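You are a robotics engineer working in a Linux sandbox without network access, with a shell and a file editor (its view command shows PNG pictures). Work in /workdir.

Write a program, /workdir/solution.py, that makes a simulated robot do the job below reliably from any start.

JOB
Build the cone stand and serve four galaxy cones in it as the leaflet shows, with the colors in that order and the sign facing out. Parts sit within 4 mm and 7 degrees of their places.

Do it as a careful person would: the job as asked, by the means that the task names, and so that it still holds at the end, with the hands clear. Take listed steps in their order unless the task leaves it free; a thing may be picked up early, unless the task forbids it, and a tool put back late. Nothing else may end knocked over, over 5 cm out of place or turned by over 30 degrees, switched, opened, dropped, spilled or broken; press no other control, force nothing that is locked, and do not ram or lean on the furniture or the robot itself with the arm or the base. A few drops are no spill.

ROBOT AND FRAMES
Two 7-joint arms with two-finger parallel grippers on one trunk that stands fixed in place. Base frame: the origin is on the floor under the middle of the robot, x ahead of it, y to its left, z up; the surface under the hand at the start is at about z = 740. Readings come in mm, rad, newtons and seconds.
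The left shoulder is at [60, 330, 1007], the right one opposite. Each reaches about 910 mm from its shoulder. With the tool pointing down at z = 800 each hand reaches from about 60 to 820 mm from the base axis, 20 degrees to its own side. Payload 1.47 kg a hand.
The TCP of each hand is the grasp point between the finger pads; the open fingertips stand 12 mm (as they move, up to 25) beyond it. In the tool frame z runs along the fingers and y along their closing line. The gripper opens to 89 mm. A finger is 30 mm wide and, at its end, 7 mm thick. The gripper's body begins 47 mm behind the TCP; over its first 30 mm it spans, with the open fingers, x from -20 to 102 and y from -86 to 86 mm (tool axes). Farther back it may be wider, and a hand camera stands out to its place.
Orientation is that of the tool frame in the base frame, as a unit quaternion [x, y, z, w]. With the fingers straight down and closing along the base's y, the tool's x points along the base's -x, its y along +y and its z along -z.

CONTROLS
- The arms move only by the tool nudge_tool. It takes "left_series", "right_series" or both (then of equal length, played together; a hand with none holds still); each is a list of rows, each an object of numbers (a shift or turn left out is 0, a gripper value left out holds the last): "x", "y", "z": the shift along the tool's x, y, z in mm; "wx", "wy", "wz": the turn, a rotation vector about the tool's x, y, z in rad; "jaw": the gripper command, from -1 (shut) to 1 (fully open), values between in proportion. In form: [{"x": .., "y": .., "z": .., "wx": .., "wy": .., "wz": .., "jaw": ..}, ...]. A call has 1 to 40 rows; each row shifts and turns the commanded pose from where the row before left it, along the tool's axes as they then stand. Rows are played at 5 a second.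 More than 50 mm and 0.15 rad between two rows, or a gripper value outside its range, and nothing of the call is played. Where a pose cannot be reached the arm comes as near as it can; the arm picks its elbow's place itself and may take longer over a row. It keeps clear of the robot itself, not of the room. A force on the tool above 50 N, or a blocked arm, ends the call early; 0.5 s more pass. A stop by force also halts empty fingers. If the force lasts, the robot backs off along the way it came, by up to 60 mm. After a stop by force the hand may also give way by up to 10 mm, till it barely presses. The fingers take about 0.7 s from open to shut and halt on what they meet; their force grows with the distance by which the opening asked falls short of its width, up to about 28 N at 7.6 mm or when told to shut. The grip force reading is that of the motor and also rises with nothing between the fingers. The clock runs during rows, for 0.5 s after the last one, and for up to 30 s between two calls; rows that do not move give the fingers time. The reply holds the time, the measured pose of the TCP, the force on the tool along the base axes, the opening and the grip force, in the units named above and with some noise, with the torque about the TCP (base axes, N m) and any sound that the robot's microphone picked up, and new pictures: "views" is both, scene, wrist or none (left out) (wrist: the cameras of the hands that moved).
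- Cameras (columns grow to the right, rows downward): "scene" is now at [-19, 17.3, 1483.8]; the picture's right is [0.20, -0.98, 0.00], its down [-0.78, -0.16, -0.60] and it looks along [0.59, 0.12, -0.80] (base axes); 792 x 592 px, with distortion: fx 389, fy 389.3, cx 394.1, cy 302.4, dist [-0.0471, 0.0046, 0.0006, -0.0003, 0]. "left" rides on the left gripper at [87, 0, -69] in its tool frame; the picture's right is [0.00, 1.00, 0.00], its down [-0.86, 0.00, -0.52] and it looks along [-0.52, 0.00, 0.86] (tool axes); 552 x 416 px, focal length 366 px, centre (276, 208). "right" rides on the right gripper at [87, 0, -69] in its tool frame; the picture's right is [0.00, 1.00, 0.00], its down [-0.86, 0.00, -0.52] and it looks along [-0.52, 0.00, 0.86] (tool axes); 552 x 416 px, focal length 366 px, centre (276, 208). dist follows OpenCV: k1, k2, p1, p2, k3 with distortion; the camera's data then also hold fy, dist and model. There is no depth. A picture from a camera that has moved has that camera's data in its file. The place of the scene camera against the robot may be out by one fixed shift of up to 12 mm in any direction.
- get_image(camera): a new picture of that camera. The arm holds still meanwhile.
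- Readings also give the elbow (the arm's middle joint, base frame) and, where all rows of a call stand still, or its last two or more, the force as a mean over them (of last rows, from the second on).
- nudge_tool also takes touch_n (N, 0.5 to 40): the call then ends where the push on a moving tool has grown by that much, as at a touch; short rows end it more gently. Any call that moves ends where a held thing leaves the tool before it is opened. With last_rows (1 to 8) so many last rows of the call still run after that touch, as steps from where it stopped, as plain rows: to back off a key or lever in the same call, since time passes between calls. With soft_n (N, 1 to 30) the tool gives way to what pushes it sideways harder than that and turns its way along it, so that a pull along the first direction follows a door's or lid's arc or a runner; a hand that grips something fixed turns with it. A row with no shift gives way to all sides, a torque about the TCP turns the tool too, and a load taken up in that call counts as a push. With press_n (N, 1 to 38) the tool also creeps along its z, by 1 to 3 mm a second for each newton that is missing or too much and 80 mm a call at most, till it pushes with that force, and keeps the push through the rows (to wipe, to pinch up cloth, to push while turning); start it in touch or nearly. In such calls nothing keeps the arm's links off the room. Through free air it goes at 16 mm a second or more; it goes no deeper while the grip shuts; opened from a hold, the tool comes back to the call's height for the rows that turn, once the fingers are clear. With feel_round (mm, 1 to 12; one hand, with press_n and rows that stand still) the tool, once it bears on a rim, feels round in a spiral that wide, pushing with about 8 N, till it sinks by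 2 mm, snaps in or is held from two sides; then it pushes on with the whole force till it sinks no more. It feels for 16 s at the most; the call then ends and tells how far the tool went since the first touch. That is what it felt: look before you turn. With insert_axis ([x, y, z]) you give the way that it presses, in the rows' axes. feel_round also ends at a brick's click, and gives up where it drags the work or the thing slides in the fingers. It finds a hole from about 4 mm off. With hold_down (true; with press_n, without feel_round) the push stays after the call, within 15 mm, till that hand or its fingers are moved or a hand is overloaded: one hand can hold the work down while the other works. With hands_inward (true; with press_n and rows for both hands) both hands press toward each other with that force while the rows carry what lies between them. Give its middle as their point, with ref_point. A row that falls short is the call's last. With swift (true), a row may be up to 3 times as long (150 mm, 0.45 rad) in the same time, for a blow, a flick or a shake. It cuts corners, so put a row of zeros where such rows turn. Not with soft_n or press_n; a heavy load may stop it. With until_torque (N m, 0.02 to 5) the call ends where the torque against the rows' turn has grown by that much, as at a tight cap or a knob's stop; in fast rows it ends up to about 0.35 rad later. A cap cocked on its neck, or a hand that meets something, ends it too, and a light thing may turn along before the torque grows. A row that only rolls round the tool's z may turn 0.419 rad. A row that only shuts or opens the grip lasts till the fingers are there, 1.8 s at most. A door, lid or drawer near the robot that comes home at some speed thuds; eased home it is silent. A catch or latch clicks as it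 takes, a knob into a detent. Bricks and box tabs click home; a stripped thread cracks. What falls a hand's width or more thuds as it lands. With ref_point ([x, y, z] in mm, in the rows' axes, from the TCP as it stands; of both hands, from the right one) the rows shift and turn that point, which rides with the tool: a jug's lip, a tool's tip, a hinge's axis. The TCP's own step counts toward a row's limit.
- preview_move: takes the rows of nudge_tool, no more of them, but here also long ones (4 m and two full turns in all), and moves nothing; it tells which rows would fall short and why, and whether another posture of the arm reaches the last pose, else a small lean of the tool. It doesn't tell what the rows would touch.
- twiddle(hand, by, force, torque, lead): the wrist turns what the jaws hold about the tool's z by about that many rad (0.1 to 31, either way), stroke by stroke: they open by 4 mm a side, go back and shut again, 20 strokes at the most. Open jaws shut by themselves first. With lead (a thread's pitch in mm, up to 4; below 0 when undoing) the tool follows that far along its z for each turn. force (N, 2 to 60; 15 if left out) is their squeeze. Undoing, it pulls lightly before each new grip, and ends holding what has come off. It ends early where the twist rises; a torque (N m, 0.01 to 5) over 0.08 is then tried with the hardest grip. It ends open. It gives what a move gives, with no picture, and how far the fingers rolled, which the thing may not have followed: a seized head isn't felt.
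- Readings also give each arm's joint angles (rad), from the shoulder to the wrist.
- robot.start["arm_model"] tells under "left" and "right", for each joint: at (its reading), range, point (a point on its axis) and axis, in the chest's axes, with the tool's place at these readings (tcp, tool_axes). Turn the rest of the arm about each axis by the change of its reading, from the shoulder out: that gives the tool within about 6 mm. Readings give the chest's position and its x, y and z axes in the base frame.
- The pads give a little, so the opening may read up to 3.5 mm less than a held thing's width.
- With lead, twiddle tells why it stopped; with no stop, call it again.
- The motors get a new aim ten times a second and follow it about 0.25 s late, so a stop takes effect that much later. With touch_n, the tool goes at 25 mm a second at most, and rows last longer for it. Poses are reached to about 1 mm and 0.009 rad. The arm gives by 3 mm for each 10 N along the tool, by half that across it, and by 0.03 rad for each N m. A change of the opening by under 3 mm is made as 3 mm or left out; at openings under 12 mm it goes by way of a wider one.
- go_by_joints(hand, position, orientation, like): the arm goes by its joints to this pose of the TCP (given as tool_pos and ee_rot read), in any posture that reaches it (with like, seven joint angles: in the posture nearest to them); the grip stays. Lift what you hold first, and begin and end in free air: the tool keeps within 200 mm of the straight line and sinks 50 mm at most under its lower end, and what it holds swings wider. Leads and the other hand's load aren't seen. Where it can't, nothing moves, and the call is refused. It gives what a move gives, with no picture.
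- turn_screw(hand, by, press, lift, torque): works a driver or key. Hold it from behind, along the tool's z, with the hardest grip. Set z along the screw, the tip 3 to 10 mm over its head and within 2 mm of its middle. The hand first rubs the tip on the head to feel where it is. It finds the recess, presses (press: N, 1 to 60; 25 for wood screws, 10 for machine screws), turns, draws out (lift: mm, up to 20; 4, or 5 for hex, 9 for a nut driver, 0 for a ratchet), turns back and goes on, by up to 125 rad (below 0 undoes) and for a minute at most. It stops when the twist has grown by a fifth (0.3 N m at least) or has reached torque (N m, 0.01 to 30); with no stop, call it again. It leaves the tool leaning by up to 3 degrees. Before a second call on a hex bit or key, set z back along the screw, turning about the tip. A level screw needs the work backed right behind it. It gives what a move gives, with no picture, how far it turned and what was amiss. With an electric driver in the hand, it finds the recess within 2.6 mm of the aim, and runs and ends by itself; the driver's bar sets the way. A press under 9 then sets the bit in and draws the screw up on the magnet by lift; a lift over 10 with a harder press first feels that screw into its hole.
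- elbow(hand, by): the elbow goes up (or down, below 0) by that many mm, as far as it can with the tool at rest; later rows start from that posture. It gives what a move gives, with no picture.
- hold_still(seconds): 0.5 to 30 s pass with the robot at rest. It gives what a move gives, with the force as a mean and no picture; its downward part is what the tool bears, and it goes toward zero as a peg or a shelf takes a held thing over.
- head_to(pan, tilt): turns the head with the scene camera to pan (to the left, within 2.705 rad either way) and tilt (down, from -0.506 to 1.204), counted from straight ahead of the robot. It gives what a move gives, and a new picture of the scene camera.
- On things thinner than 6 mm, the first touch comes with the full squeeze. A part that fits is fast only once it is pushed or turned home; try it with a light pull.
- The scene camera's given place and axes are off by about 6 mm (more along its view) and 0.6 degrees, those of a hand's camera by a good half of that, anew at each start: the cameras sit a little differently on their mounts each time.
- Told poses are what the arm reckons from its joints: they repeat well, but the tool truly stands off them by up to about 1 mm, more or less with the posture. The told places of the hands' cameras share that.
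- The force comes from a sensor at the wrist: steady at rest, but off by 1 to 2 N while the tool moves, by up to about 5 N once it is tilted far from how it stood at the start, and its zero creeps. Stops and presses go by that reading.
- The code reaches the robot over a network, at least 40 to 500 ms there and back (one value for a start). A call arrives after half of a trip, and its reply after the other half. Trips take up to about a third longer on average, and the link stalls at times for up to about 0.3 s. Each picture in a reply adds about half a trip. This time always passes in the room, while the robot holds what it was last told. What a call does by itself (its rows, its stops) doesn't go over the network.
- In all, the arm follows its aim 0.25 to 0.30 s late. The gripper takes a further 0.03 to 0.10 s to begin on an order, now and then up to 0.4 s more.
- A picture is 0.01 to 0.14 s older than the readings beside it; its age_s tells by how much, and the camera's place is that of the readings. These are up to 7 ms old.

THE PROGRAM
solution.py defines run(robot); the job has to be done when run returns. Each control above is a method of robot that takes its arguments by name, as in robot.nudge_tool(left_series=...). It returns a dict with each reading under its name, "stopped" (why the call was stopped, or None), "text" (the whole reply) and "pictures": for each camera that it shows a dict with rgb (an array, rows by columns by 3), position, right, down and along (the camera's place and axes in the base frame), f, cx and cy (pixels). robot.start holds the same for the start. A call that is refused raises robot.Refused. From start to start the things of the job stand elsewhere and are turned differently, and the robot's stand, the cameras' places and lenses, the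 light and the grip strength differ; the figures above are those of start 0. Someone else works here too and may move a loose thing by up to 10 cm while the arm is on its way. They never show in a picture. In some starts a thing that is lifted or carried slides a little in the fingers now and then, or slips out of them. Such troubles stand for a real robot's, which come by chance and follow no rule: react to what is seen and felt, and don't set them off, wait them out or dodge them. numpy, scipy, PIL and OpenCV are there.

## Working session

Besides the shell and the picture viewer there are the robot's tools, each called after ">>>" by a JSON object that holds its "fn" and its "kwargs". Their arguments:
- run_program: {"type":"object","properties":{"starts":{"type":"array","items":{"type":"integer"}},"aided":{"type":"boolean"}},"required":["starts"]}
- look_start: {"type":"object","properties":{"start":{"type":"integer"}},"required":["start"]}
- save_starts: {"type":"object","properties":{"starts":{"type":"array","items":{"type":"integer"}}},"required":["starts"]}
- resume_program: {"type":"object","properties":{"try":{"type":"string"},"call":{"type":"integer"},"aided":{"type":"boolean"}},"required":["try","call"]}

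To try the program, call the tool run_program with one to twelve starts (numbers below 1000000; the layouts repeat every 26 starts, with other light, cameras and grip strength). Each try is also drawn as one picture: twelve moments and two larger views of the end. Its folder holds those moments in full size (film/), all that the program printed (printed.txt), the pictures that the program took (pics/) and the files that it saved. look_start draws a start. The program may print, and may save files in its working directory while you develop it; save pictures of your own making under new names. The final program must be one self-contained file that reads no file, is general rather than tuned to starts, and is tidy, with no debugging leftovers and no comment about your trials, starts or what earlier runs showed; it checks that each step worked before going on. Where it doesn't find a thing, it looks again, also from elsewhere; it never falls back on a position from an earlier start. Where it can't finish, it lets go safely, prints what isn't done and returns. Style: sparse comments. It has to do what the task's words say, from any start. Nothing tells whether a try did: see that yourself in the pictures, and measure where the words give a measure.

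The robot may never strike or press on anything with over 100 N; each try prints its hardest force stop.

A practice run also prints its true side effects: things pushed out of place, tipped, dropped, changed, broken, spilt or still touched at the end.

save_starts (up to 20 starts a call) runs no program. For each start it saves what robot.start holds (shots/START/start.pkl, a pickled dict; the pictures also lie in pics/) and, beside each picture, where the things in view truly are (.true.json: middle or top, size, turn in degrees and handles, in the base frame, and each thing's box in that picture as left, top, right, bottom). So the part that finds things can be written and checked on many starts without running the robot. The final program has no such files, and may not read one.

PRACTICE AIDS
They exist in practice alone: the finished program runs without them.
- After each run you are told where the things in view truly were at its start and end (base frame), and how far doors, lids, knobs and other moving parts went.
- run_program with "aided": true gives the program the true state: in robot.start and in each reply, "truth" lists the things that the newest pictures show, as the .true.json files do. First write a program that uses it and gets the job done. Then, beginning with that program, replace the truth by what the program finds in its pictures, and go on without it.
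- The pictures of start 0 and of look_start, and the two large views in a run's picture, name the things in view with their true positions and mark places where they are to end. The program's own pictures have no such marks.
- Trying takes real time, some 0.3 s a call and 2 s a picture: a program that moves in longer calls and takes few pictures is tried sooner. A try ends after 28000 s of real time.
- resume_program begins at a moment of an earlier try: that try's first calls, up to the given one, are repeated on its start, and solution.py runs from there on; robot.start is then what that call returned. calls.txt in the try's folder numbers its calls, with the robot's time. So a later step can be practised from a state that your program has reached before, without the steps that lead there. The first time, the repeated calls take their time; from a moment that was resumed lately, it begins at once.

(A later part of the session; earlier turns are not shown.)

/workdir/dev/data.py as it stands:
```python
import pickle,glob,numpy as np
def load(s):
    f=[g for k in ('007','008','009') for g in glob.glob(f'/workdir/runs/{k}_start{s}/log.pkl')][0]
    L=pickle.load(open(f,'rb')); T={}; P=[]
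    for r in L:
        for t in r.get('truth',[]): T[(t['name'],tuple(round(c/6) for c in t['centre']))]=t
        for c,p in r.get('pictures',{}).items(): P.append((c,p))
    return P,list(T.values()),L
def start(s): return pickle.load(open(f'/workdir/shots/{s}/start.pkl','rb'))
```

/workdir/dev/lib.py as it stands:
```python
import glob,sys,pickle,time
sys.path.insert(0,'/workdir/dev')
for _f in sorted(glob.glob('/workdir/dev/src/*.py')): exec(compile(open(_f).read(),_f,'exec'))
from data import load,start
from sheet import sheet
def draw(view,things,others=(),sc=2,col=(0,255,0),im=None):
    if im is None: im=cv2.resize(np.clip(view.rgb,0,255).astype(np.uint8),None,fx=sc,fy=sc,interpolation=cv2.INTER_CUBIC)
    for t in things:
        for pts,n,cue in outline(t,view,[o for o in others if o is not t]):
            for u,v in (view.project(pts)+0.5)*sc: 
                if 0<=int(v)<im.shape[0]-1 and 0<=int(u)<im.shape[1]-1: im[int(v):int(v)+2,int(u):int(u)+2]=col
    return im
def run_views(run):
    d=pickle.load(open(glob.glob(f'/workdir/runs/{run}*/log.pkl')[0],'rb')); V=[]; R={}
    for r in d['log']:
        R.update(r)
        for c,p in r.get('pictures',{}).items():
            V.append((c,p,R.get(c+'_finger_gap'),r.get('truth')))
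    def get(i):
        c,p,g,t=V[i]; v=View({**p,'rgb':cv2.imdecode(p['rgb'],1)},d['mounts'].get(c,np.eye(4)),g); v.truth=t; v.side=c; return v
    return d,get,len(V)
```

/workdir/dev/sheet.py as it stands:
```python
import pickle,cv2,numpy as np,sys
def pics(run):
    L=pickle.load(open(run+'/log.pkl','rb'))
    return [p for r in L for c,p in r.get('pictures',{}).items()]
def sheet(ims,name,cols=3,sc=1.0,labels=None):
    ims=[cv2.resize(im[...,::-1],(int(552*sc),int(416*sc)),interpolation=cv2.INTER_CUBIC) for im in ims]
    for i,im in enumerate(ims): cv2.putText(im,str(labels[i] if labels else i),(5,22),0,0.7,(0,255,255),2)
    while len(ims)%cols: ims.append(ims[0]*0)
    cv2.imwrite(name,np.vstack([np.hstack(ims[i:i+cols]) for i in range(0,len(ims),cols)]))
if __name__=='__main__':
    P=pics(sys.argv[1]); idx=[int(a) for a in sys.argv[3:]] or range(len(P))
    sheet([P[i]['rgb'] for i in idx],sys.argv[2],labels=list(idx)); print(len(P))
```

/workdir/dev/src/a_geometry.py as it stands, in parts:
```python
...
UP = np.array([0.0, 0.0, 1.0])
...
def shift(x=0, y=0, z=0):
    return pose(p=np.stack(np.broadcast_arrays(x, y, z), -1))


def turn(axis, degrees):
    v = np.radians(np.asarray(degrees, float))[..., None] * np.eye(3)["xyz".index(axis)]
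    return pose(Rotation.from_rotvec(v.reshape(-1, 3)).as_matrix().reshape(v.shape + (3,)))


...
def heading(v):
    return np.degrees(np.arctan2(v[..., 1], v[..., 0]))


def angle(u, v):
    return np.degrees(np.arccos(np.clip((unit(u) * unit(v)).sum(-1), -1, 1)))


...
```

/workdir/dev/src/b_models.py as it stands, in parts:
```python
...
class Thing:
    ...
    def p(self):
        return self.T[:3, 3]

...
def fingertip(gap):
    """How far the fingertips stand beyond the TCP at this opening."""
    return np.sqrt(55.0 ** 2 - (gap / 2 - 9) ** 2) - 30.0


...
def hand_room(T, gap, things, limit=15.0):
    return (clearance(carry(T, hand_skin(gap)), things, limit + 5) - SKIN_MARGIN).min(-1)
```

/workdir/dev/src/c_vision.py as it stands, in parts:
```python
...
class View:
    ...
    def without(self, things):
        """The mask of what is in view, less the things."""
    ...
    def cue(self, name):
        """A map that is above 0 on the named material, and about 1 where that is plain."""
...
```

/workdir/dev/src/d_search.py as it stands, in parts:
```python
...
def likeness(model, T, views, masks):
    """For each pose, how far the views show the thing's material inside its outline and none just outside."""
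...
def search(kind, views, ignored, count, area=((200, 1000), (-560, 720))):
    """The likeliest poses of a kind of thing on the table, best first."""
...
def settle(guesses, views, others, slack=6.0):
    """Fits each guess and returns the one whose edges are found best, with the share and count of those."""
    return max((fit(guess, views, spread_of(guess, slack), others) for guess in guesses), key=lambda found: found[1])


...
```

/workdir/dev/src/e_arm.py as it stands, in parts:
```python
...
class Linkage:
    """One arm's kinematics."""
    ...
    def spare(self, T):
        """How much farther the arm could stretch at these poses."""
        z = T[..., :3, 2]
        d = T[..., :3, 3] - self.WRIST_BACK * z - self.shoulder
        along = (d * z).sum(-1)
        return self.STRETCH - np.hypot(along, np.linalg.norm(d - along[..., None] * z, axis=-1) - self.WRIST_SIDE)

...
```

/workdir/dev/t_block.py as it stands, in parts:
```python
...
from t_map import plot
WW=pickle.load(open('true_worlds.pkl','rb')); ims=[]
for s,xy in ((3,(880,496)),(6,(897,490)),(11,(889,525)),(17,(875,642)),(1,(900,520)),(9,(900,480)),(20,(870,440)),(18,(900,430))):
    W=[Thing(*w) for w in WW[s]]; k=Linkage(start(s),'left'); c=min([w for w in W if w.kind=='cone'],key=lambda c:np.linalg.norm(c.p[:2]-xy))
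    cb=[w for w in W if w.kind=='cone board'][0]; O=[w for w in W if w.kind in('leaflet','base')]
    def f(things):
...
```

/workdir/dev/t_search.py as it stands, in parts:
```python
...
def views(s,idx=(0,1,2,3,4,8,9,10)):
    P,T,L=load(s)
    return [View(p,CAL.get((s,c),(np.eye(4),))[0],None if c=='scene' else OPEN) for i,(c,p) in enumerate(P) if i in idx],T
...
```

View /tmp/a.png

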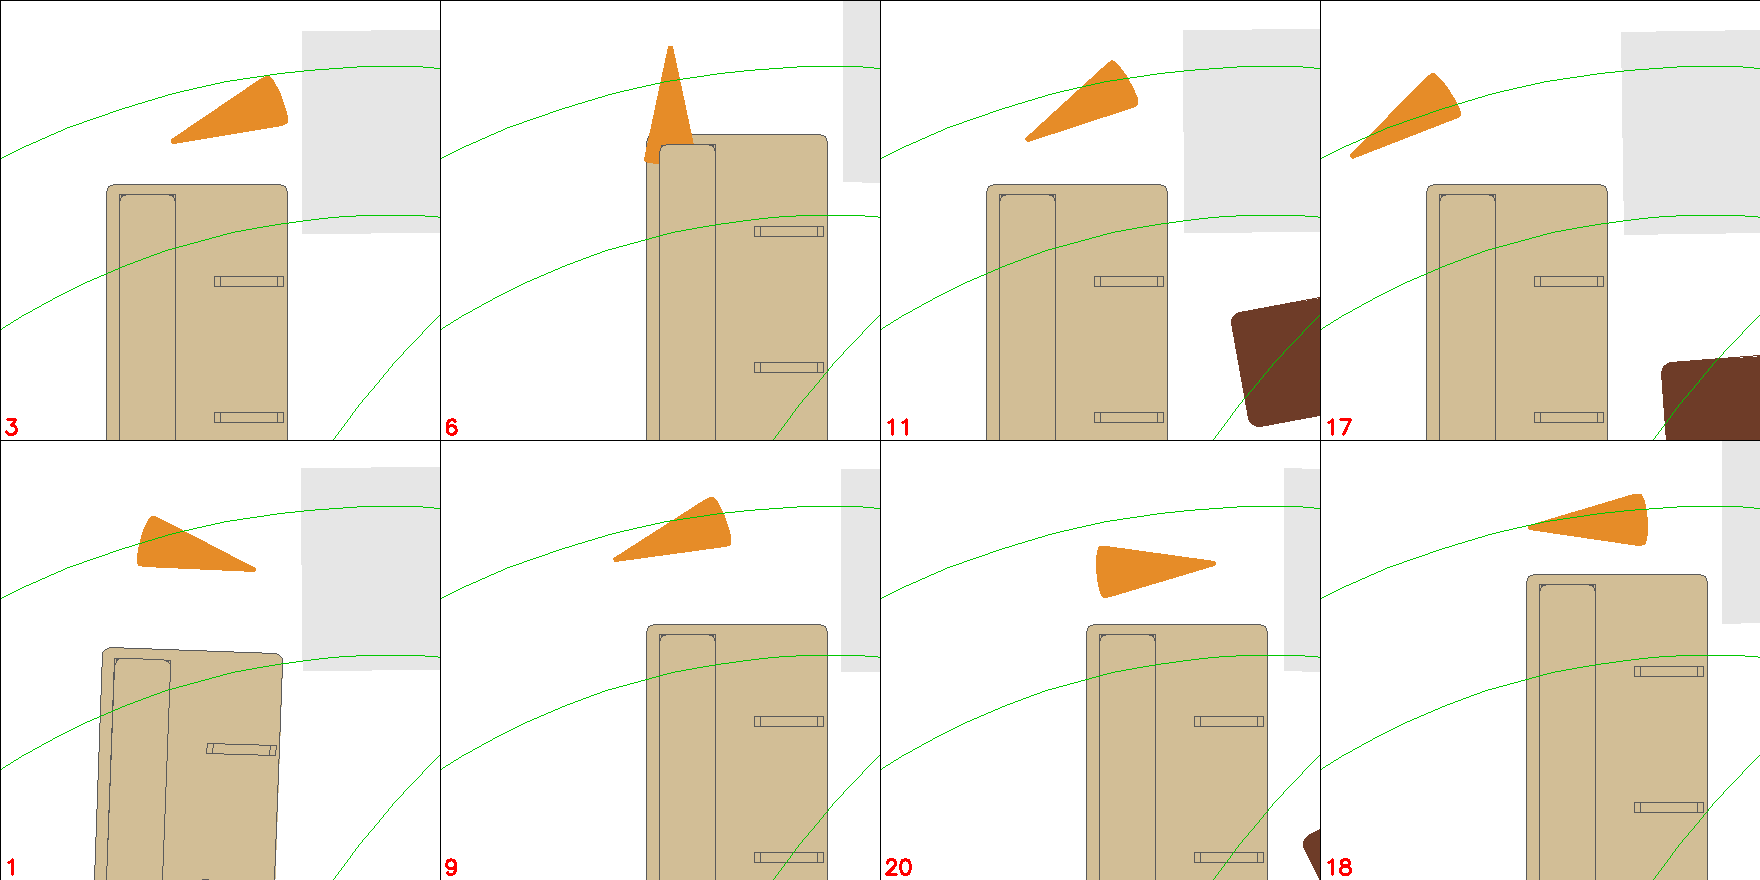

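```bash
cd /workdir/dev; export OMP_NUM_THREADS=1 OPENBLAS_NUM_THREADS=1; cat > t_opt.py <<'E'
from lib import *
WW=pickle.load(open('true_worlds.pkl','rb')); rng=np.random.default_rng(0)
for s,xy in ((3,(880,496)),(11,(889,525)),(17,(875,642)),(1,(900,520)),(9,(900,480)),(20,(870,440)),(18,(900,430)),(8,(870,490)),(22,(880,520))):
    W=[Thing(*w) for w in WW[s]]; k=Linkage(start(s),'left'); c=min([w for w in W if w.kind=='cone'],key=lambda c:np.linalg.norm(c.p[:2]-xy))
    O=[w for w in W if w.kind in('leaflet','cone board')]; out=f'{s}'
    for depth,sk in ((3,0),(0,0),(-3,0),(3,20),(0,20)):
        lo,hi=np.array([-170,-180,-12,-sk]),np.array([170,180,12,sk])
        def f(x):
            tip=c.T@shift(z=54.5)@turn('z',x[:,1])@turn('y',-x[:,0])@turn('x',180)@turn('z',x[:,3])@shift(x[:,2],0,depth)
            T=tip@shift(z=-fingertip(51)); sp=k.spare(T); sc=np.minimum(sp/2,(T[:,2,2]<0)*200-100.); l=sc>-15
            play=6+abs(x[l,3])*0.1
            sc[l]=np.minimum(sc[l],np.minimum(hand_room(T[l],51+play,O),hand_room(T[l],51,O))); sc[~l]-=30
            return sc,T,sp
        x=rng.uniform(lo,hi,(30000,4))
        for sd in (8,4,2,1,0.5):
            sc=f(x)[0]; top=x[np.argsort(-sc)[:20]]; x=np.clip(np.repeat(top,30,0)+rng.normal(0,sd,(600,4))*[1,1,.5,1],lo,hi); x[:20]=top
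        sc,T,sp=f(x); i=sc.argmax(); out+=f' | d{depth} k{sk}: {sc[i]:.1f} t{angle(T[i,:3,2],-UP):.0f} p{x[i,0]:.0f} o{x[i,2]:.0f}'
    print(out,flush=True)
P,T,L=load(6); print([(t['centre'],t['yaw'],t['tilt']) for t in T if 'waffle' in t['name']])
for s in (18,19): print(s,[(t['centre'],t['tilt']) for t in load(s)[1] if 'waffle' in t['name']])
sheet([load(s)[0][i][1]['rgb'] for s,i in ((6,2),(6,3),(18,2),(18,3),(19,2),(19,3))],'/tmp/a.png',3,1)
E
time python3 t_opt.py
```

```text
3 | d3 k0: -4.0 t53 p-119 o-8 | d0 k0: -3.6 t64 p129 o11 | d-3 k0: -3.8 t64 p129 o12 | d3 k20: -0.3 t47 p-116 o-10 | d0 k20: 1.2 t47 p-117 o-10
11 | d3 k0: -4.0 t39 p-102 o-10 | d0 k0: -3.5 t39 p-103 o-12 | d-3 k0: -3.6 t35 p-96 o-0 | d3 k20: 0.8 t45 p-109 o-12 | d0 k20: 2.2 t45 p-109 o-12
17 | d3 k0: -3.4 t48 p-85 o-12 | d0 k0: -3.2 t48 p-83 o-12 | d-3 k0: -2.2 t50 p76 o-3 | d3 k20: -2.6 t47 p-91 o-12 | d0 k20: -3.3 t51 p79 o12
1 | d3 k0: 2.2 t57 p127 o10 | d0 k0: 3.3 t56 p126 o8 | d-3 k0: 3.6 t55 p124 o6 | d3 k20: 2.3 t56 p126 o11 | d0 k20: 4.1 t57 p127 o12
9 | d3 k0: 1.8 t41 p-95 o-12 | d0 k0: 3.7 t41 p-94 o-12 | d-3 k0: 5.4 t42 p-92 o-12 | d3 k20: 3.5 t43 p96 o12 | d0 k20: 5.2 t44 p92 o12
20 | d3 k0: -1.1 t36 p-62 o-12 | d0 k0: 0.6 t37 p62 o12 | d-3 k0: 2.3 t38 p-61 o-12 | d3 k20: 3.8 t34 p69 o12 | d0 k20: 4.7 t36 p66 o12
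18 | d3 k0: 1.8 t38 p-75 o12 | d0 k0: 3.8 t39 p-74 o12 | d-3 k0: 5.7 t40 p-74 o12 | d3 k20: 1.8 t38 p-76 o12 | d0 k20: 3.8 t39 p-75 o12
8 | d3 k0: 5.3 t35 p97 o12 | d0 k0: 7.2 t36 p97 o12 | d-3 k0: 9.1 t37 p96 o12 | d3 k20: 6.9 t38 p95 o12 | d0 k20: 8.8 t38 p94 o12
22 | d3 k0: 2.0 t38 p84 o12 | d0 k0: 3.8 t39 p83 o12 | d-3 k0: 5.5 t40 p82 o12 | d3 k20: 2.9 t38 p88 o11 | d0 k20: 4.6 t39 p86 o11
[([384.0, 441.0, 754.0], 23.0, 78), ([734.0, 252.0, 754.0], 20.0, 78), ([704.0, 516.0, 764.0], 164.0, 90), ([897.0, 490.0, 757.0], 64.0, 83)]
18 [([466.0, 433.0, 754.0], 78), ([917.0, 455.0, 754.0], 78), ([840.0, 541.0, 754.0], 78), ([812.0, 470.0, 803.0], 0)]
19 [([622.0, 568.0, 763.0], 89), ([764.0, 236.0, 754.0], 78), ([429.0, 525.0, 754.0], 78), ([759.0, 574.0, 754.0], 78)]
real	7m35.510s
user	5m8.387s
sys	2m26.322s
```

View /tmp/a.png

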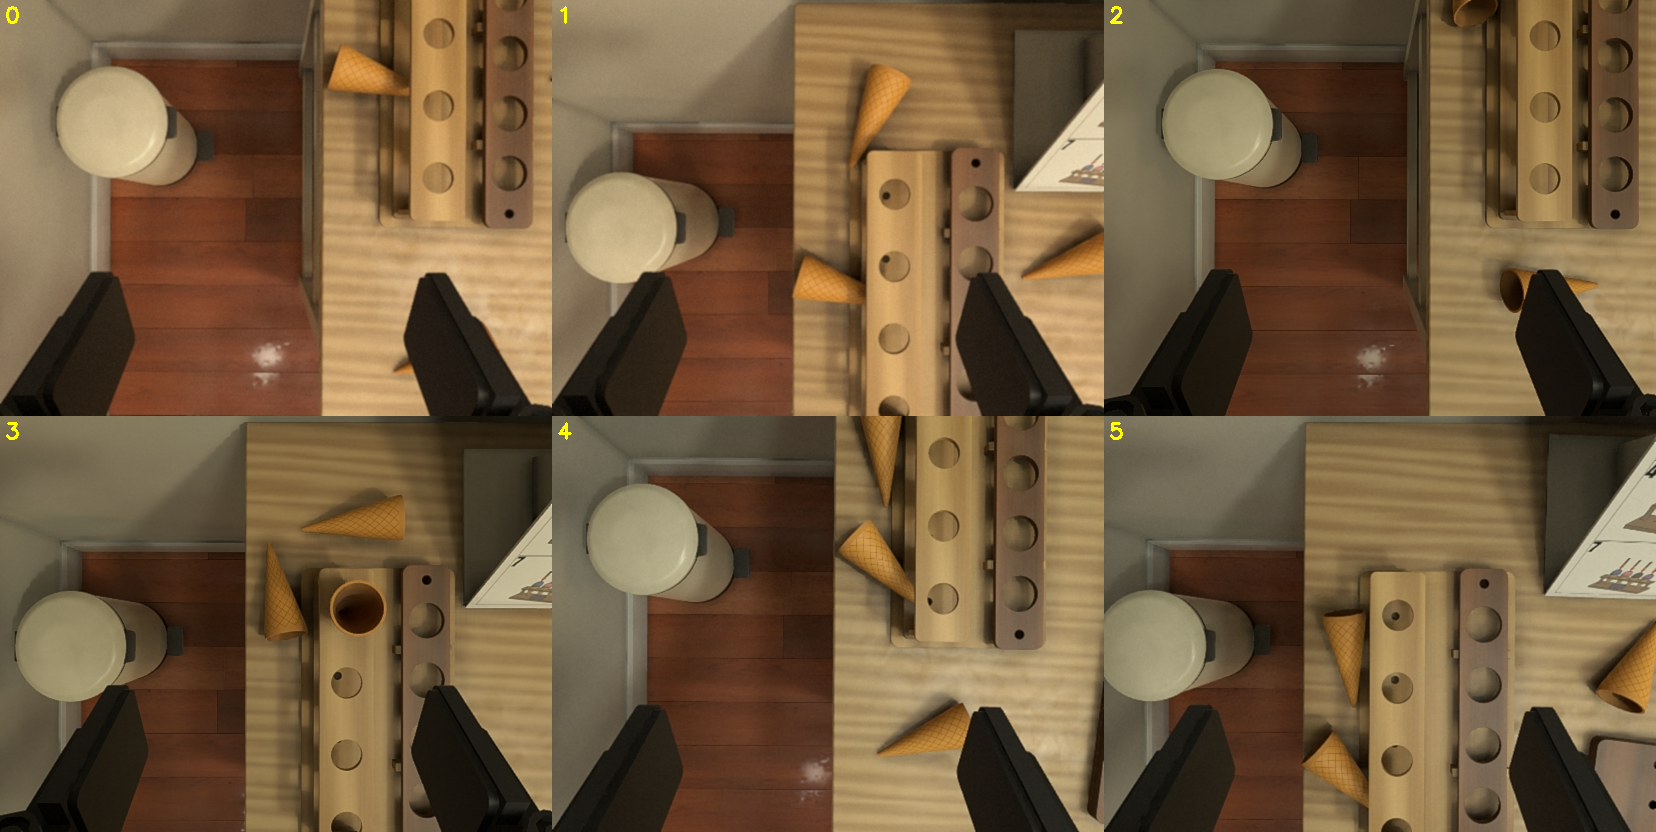

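```bash
cd /workdir/dev; export OMP_NUM_THREADS=1 OPENBLAS_NUM_THREADS=1; cat t_search.py | head -12; cat > t_cone.py <<'E'
from t_search import *
WW=pickle.load(open('true_worlds.pkl','rb')); ims=[]
for s in (6,18,19):
    V,T=views(s); hv=V[1:]; W=[Thing(*w) for w in WW[s]]; ig=[w for w in W if w.kind in('leaflet','ball')]; fixed=[w for w in W if w.kind not in('cone','pillar')]
    masks=[v.without(ig) for v in hv]; print(s,[t['centre'][:2] for t in T if 'waffle' in t['name']])
    for g in search('cone',hv,ig,13):
        t,sh,n=settle([g],hv,fixed); print('  ',g.p[:2].round(),heading(g.axis).round(),f'{likeness(g.model,g.T[None],hv,masks)[0]:.2f} ->',t.p.round(),f'{likeness(g.model,t.T[None],hv,masks)[0]:.2f} {sh:.2f} {n}')
    for v in hv[1:3]: ims.append(np.repeat((np.clip(v.cue('cone'),-1,1)*127+128).astype(np.uint8)[...,None],3,2))
sheet(ims,'/tmp/a.png',3,0.8)
E
time python3 t_cone.py
```

```text
from lib import *
CAL=pickle.load(open('cal.pkl','rb'))
def views(s,idx=(0,1,2,3,4,8,9,10)):
    P,T,L=load(s)
    return [View(p,CAL.get((s,c),(np.eye(4),))[0],None if c=='scene' else OPEN) for i,(c,p) in enumerate(P) if i in idx],T
def err(t,T,name):
    e=[t.p-x['centre'] for x in T if name in x['name']]; e=min(e,key=np.linalg.norm); return np.linalg.norm(e).round(0)
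if __name__=='__main__':
  for s in [int(a) for a in sys.argv[1:]] or range(26):
    V,T=views(s); t0=time.time()
    (lf,sc),=search('leaflet',V,[],1,((650,950),(-200,400)))
    lf,sh,n=fit(lf,V[:5],(15,15,.1,.1,.1,4),reaches=(14,10,6,4,3,2))
6 [[384.0, 441.0], [734.0, 252.0], [704.0, 516.0], [897.0, 490.0]]
   [730. 255.] -75.0 0.82 -> [733. 253. 753.] 0.90 0.78 313
   [385. 445.] -60.0 0.81 -> [384. 442. 751.] 0.83 0.92 90
   [705. 515.] 75.0 0.60 -> [705. 519. 760.] 0.62 0.67 158
   [935. 485.] 180.0 0.60 -> [927. 484. 754.] 0.40 0.30 219
   [930. 460.] 135.0 0.49 -> [933. 465. 754.] 0.36 0.30 175
   [775. 215.] 150.0 0.46 -> [773. 210. 751.] 0.53 0.19 285
   [725. 505.] 105.0 0.36 -> [719. 505. 754.] 0.41 0.26 214
   [865. 505.] -30.0 0.27 -> [863. 497. 755.] 0.18 0.30 88
   [955. 465.] 165.0 0.27 -> [957. 466. 754.] 0.22 0.13 163
18 [[466.0, 433.0], [917.0, 455.0], [840.0, 541.0], [812.0, 470.0]]
   [465. 435.] 90.0 0.85 -> [466. 432. 756.] 0.85 0.79 200
   [915. 455.] -90.0 0.85 -> [917. 452. 753.] 0.85 0.96 85
   [810. 545.] -15.0 0.58 -> [809. 540. 758.] 0.48 0.36 170
   [820. 510.] 120.0 0.56 -> [822. 506. 752.] 0.39 0.33 142
   [790. 505.] 75.0 0.38 -> [797. 495. 749.] 0.38 0.53 119
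   [880. 545.] 180.0 0.30 -> [879. 542. 755.] 0.26 0.16 233
   [850. 500.] -165.0 0.28 -> [848. 503. 755.] 0.31 0.23 93
   [805. 580.] -105.0 0.21 -> [809. 577. 755.] 0.22 0.18 261
19 [[622.0, 568.0], [764.0, 236.0], [429.0, 525.0], [759.0, 574.0]]
   [430. 525.] -60.0 0.87 -> [428. 525. 753.] 0.90 0.80 218
   [760. 575.] 15.0 0.69 -> [758. 574. 754.] 0.68 0.97 144
   [765. 240.] 150.0 0.66 -> [762. 236. 752.] 0.68 0.60 402
   [655. 615.] -120.0 0.60 -> [652. 611. 754.] 0.49 0.33 227
   [670. 590.] 180.0 0.52 -> [672. 589. 752.] 0.51 0.20 332
   [765. 275.] -150.0 0.46 -> [766. 273. 755.] 0.40 0.16 401
   [740. 225.] 105.0 0.41 -> [743. 222. 753.] 0.39 0.21 325
   [790. 550.] 75.0 0.39 -> [790. 547. 753.] 0.28 0.21 68
   [610. 555.] 45.0 0.38 -> [618. 564. 763.] 0.54 0.58 246
   [740. 295.] -105.0 0.33 -> [747. 293. 752.] 0.40 0.18 430
   [710. 230.] 45.0 0.30 -> [710. 229. 756.] 0.32 0.30 330
   [640. 635.] -75.0 0.30 -> [639. 632. 753.] 0.36 0.21 335
   [760. 550.] 75.0 0.28 -> [760. 549. 753.] 0.23 0.26 93
real	0m8.115s
user	0m7.333s
sys	0m0.787s
```

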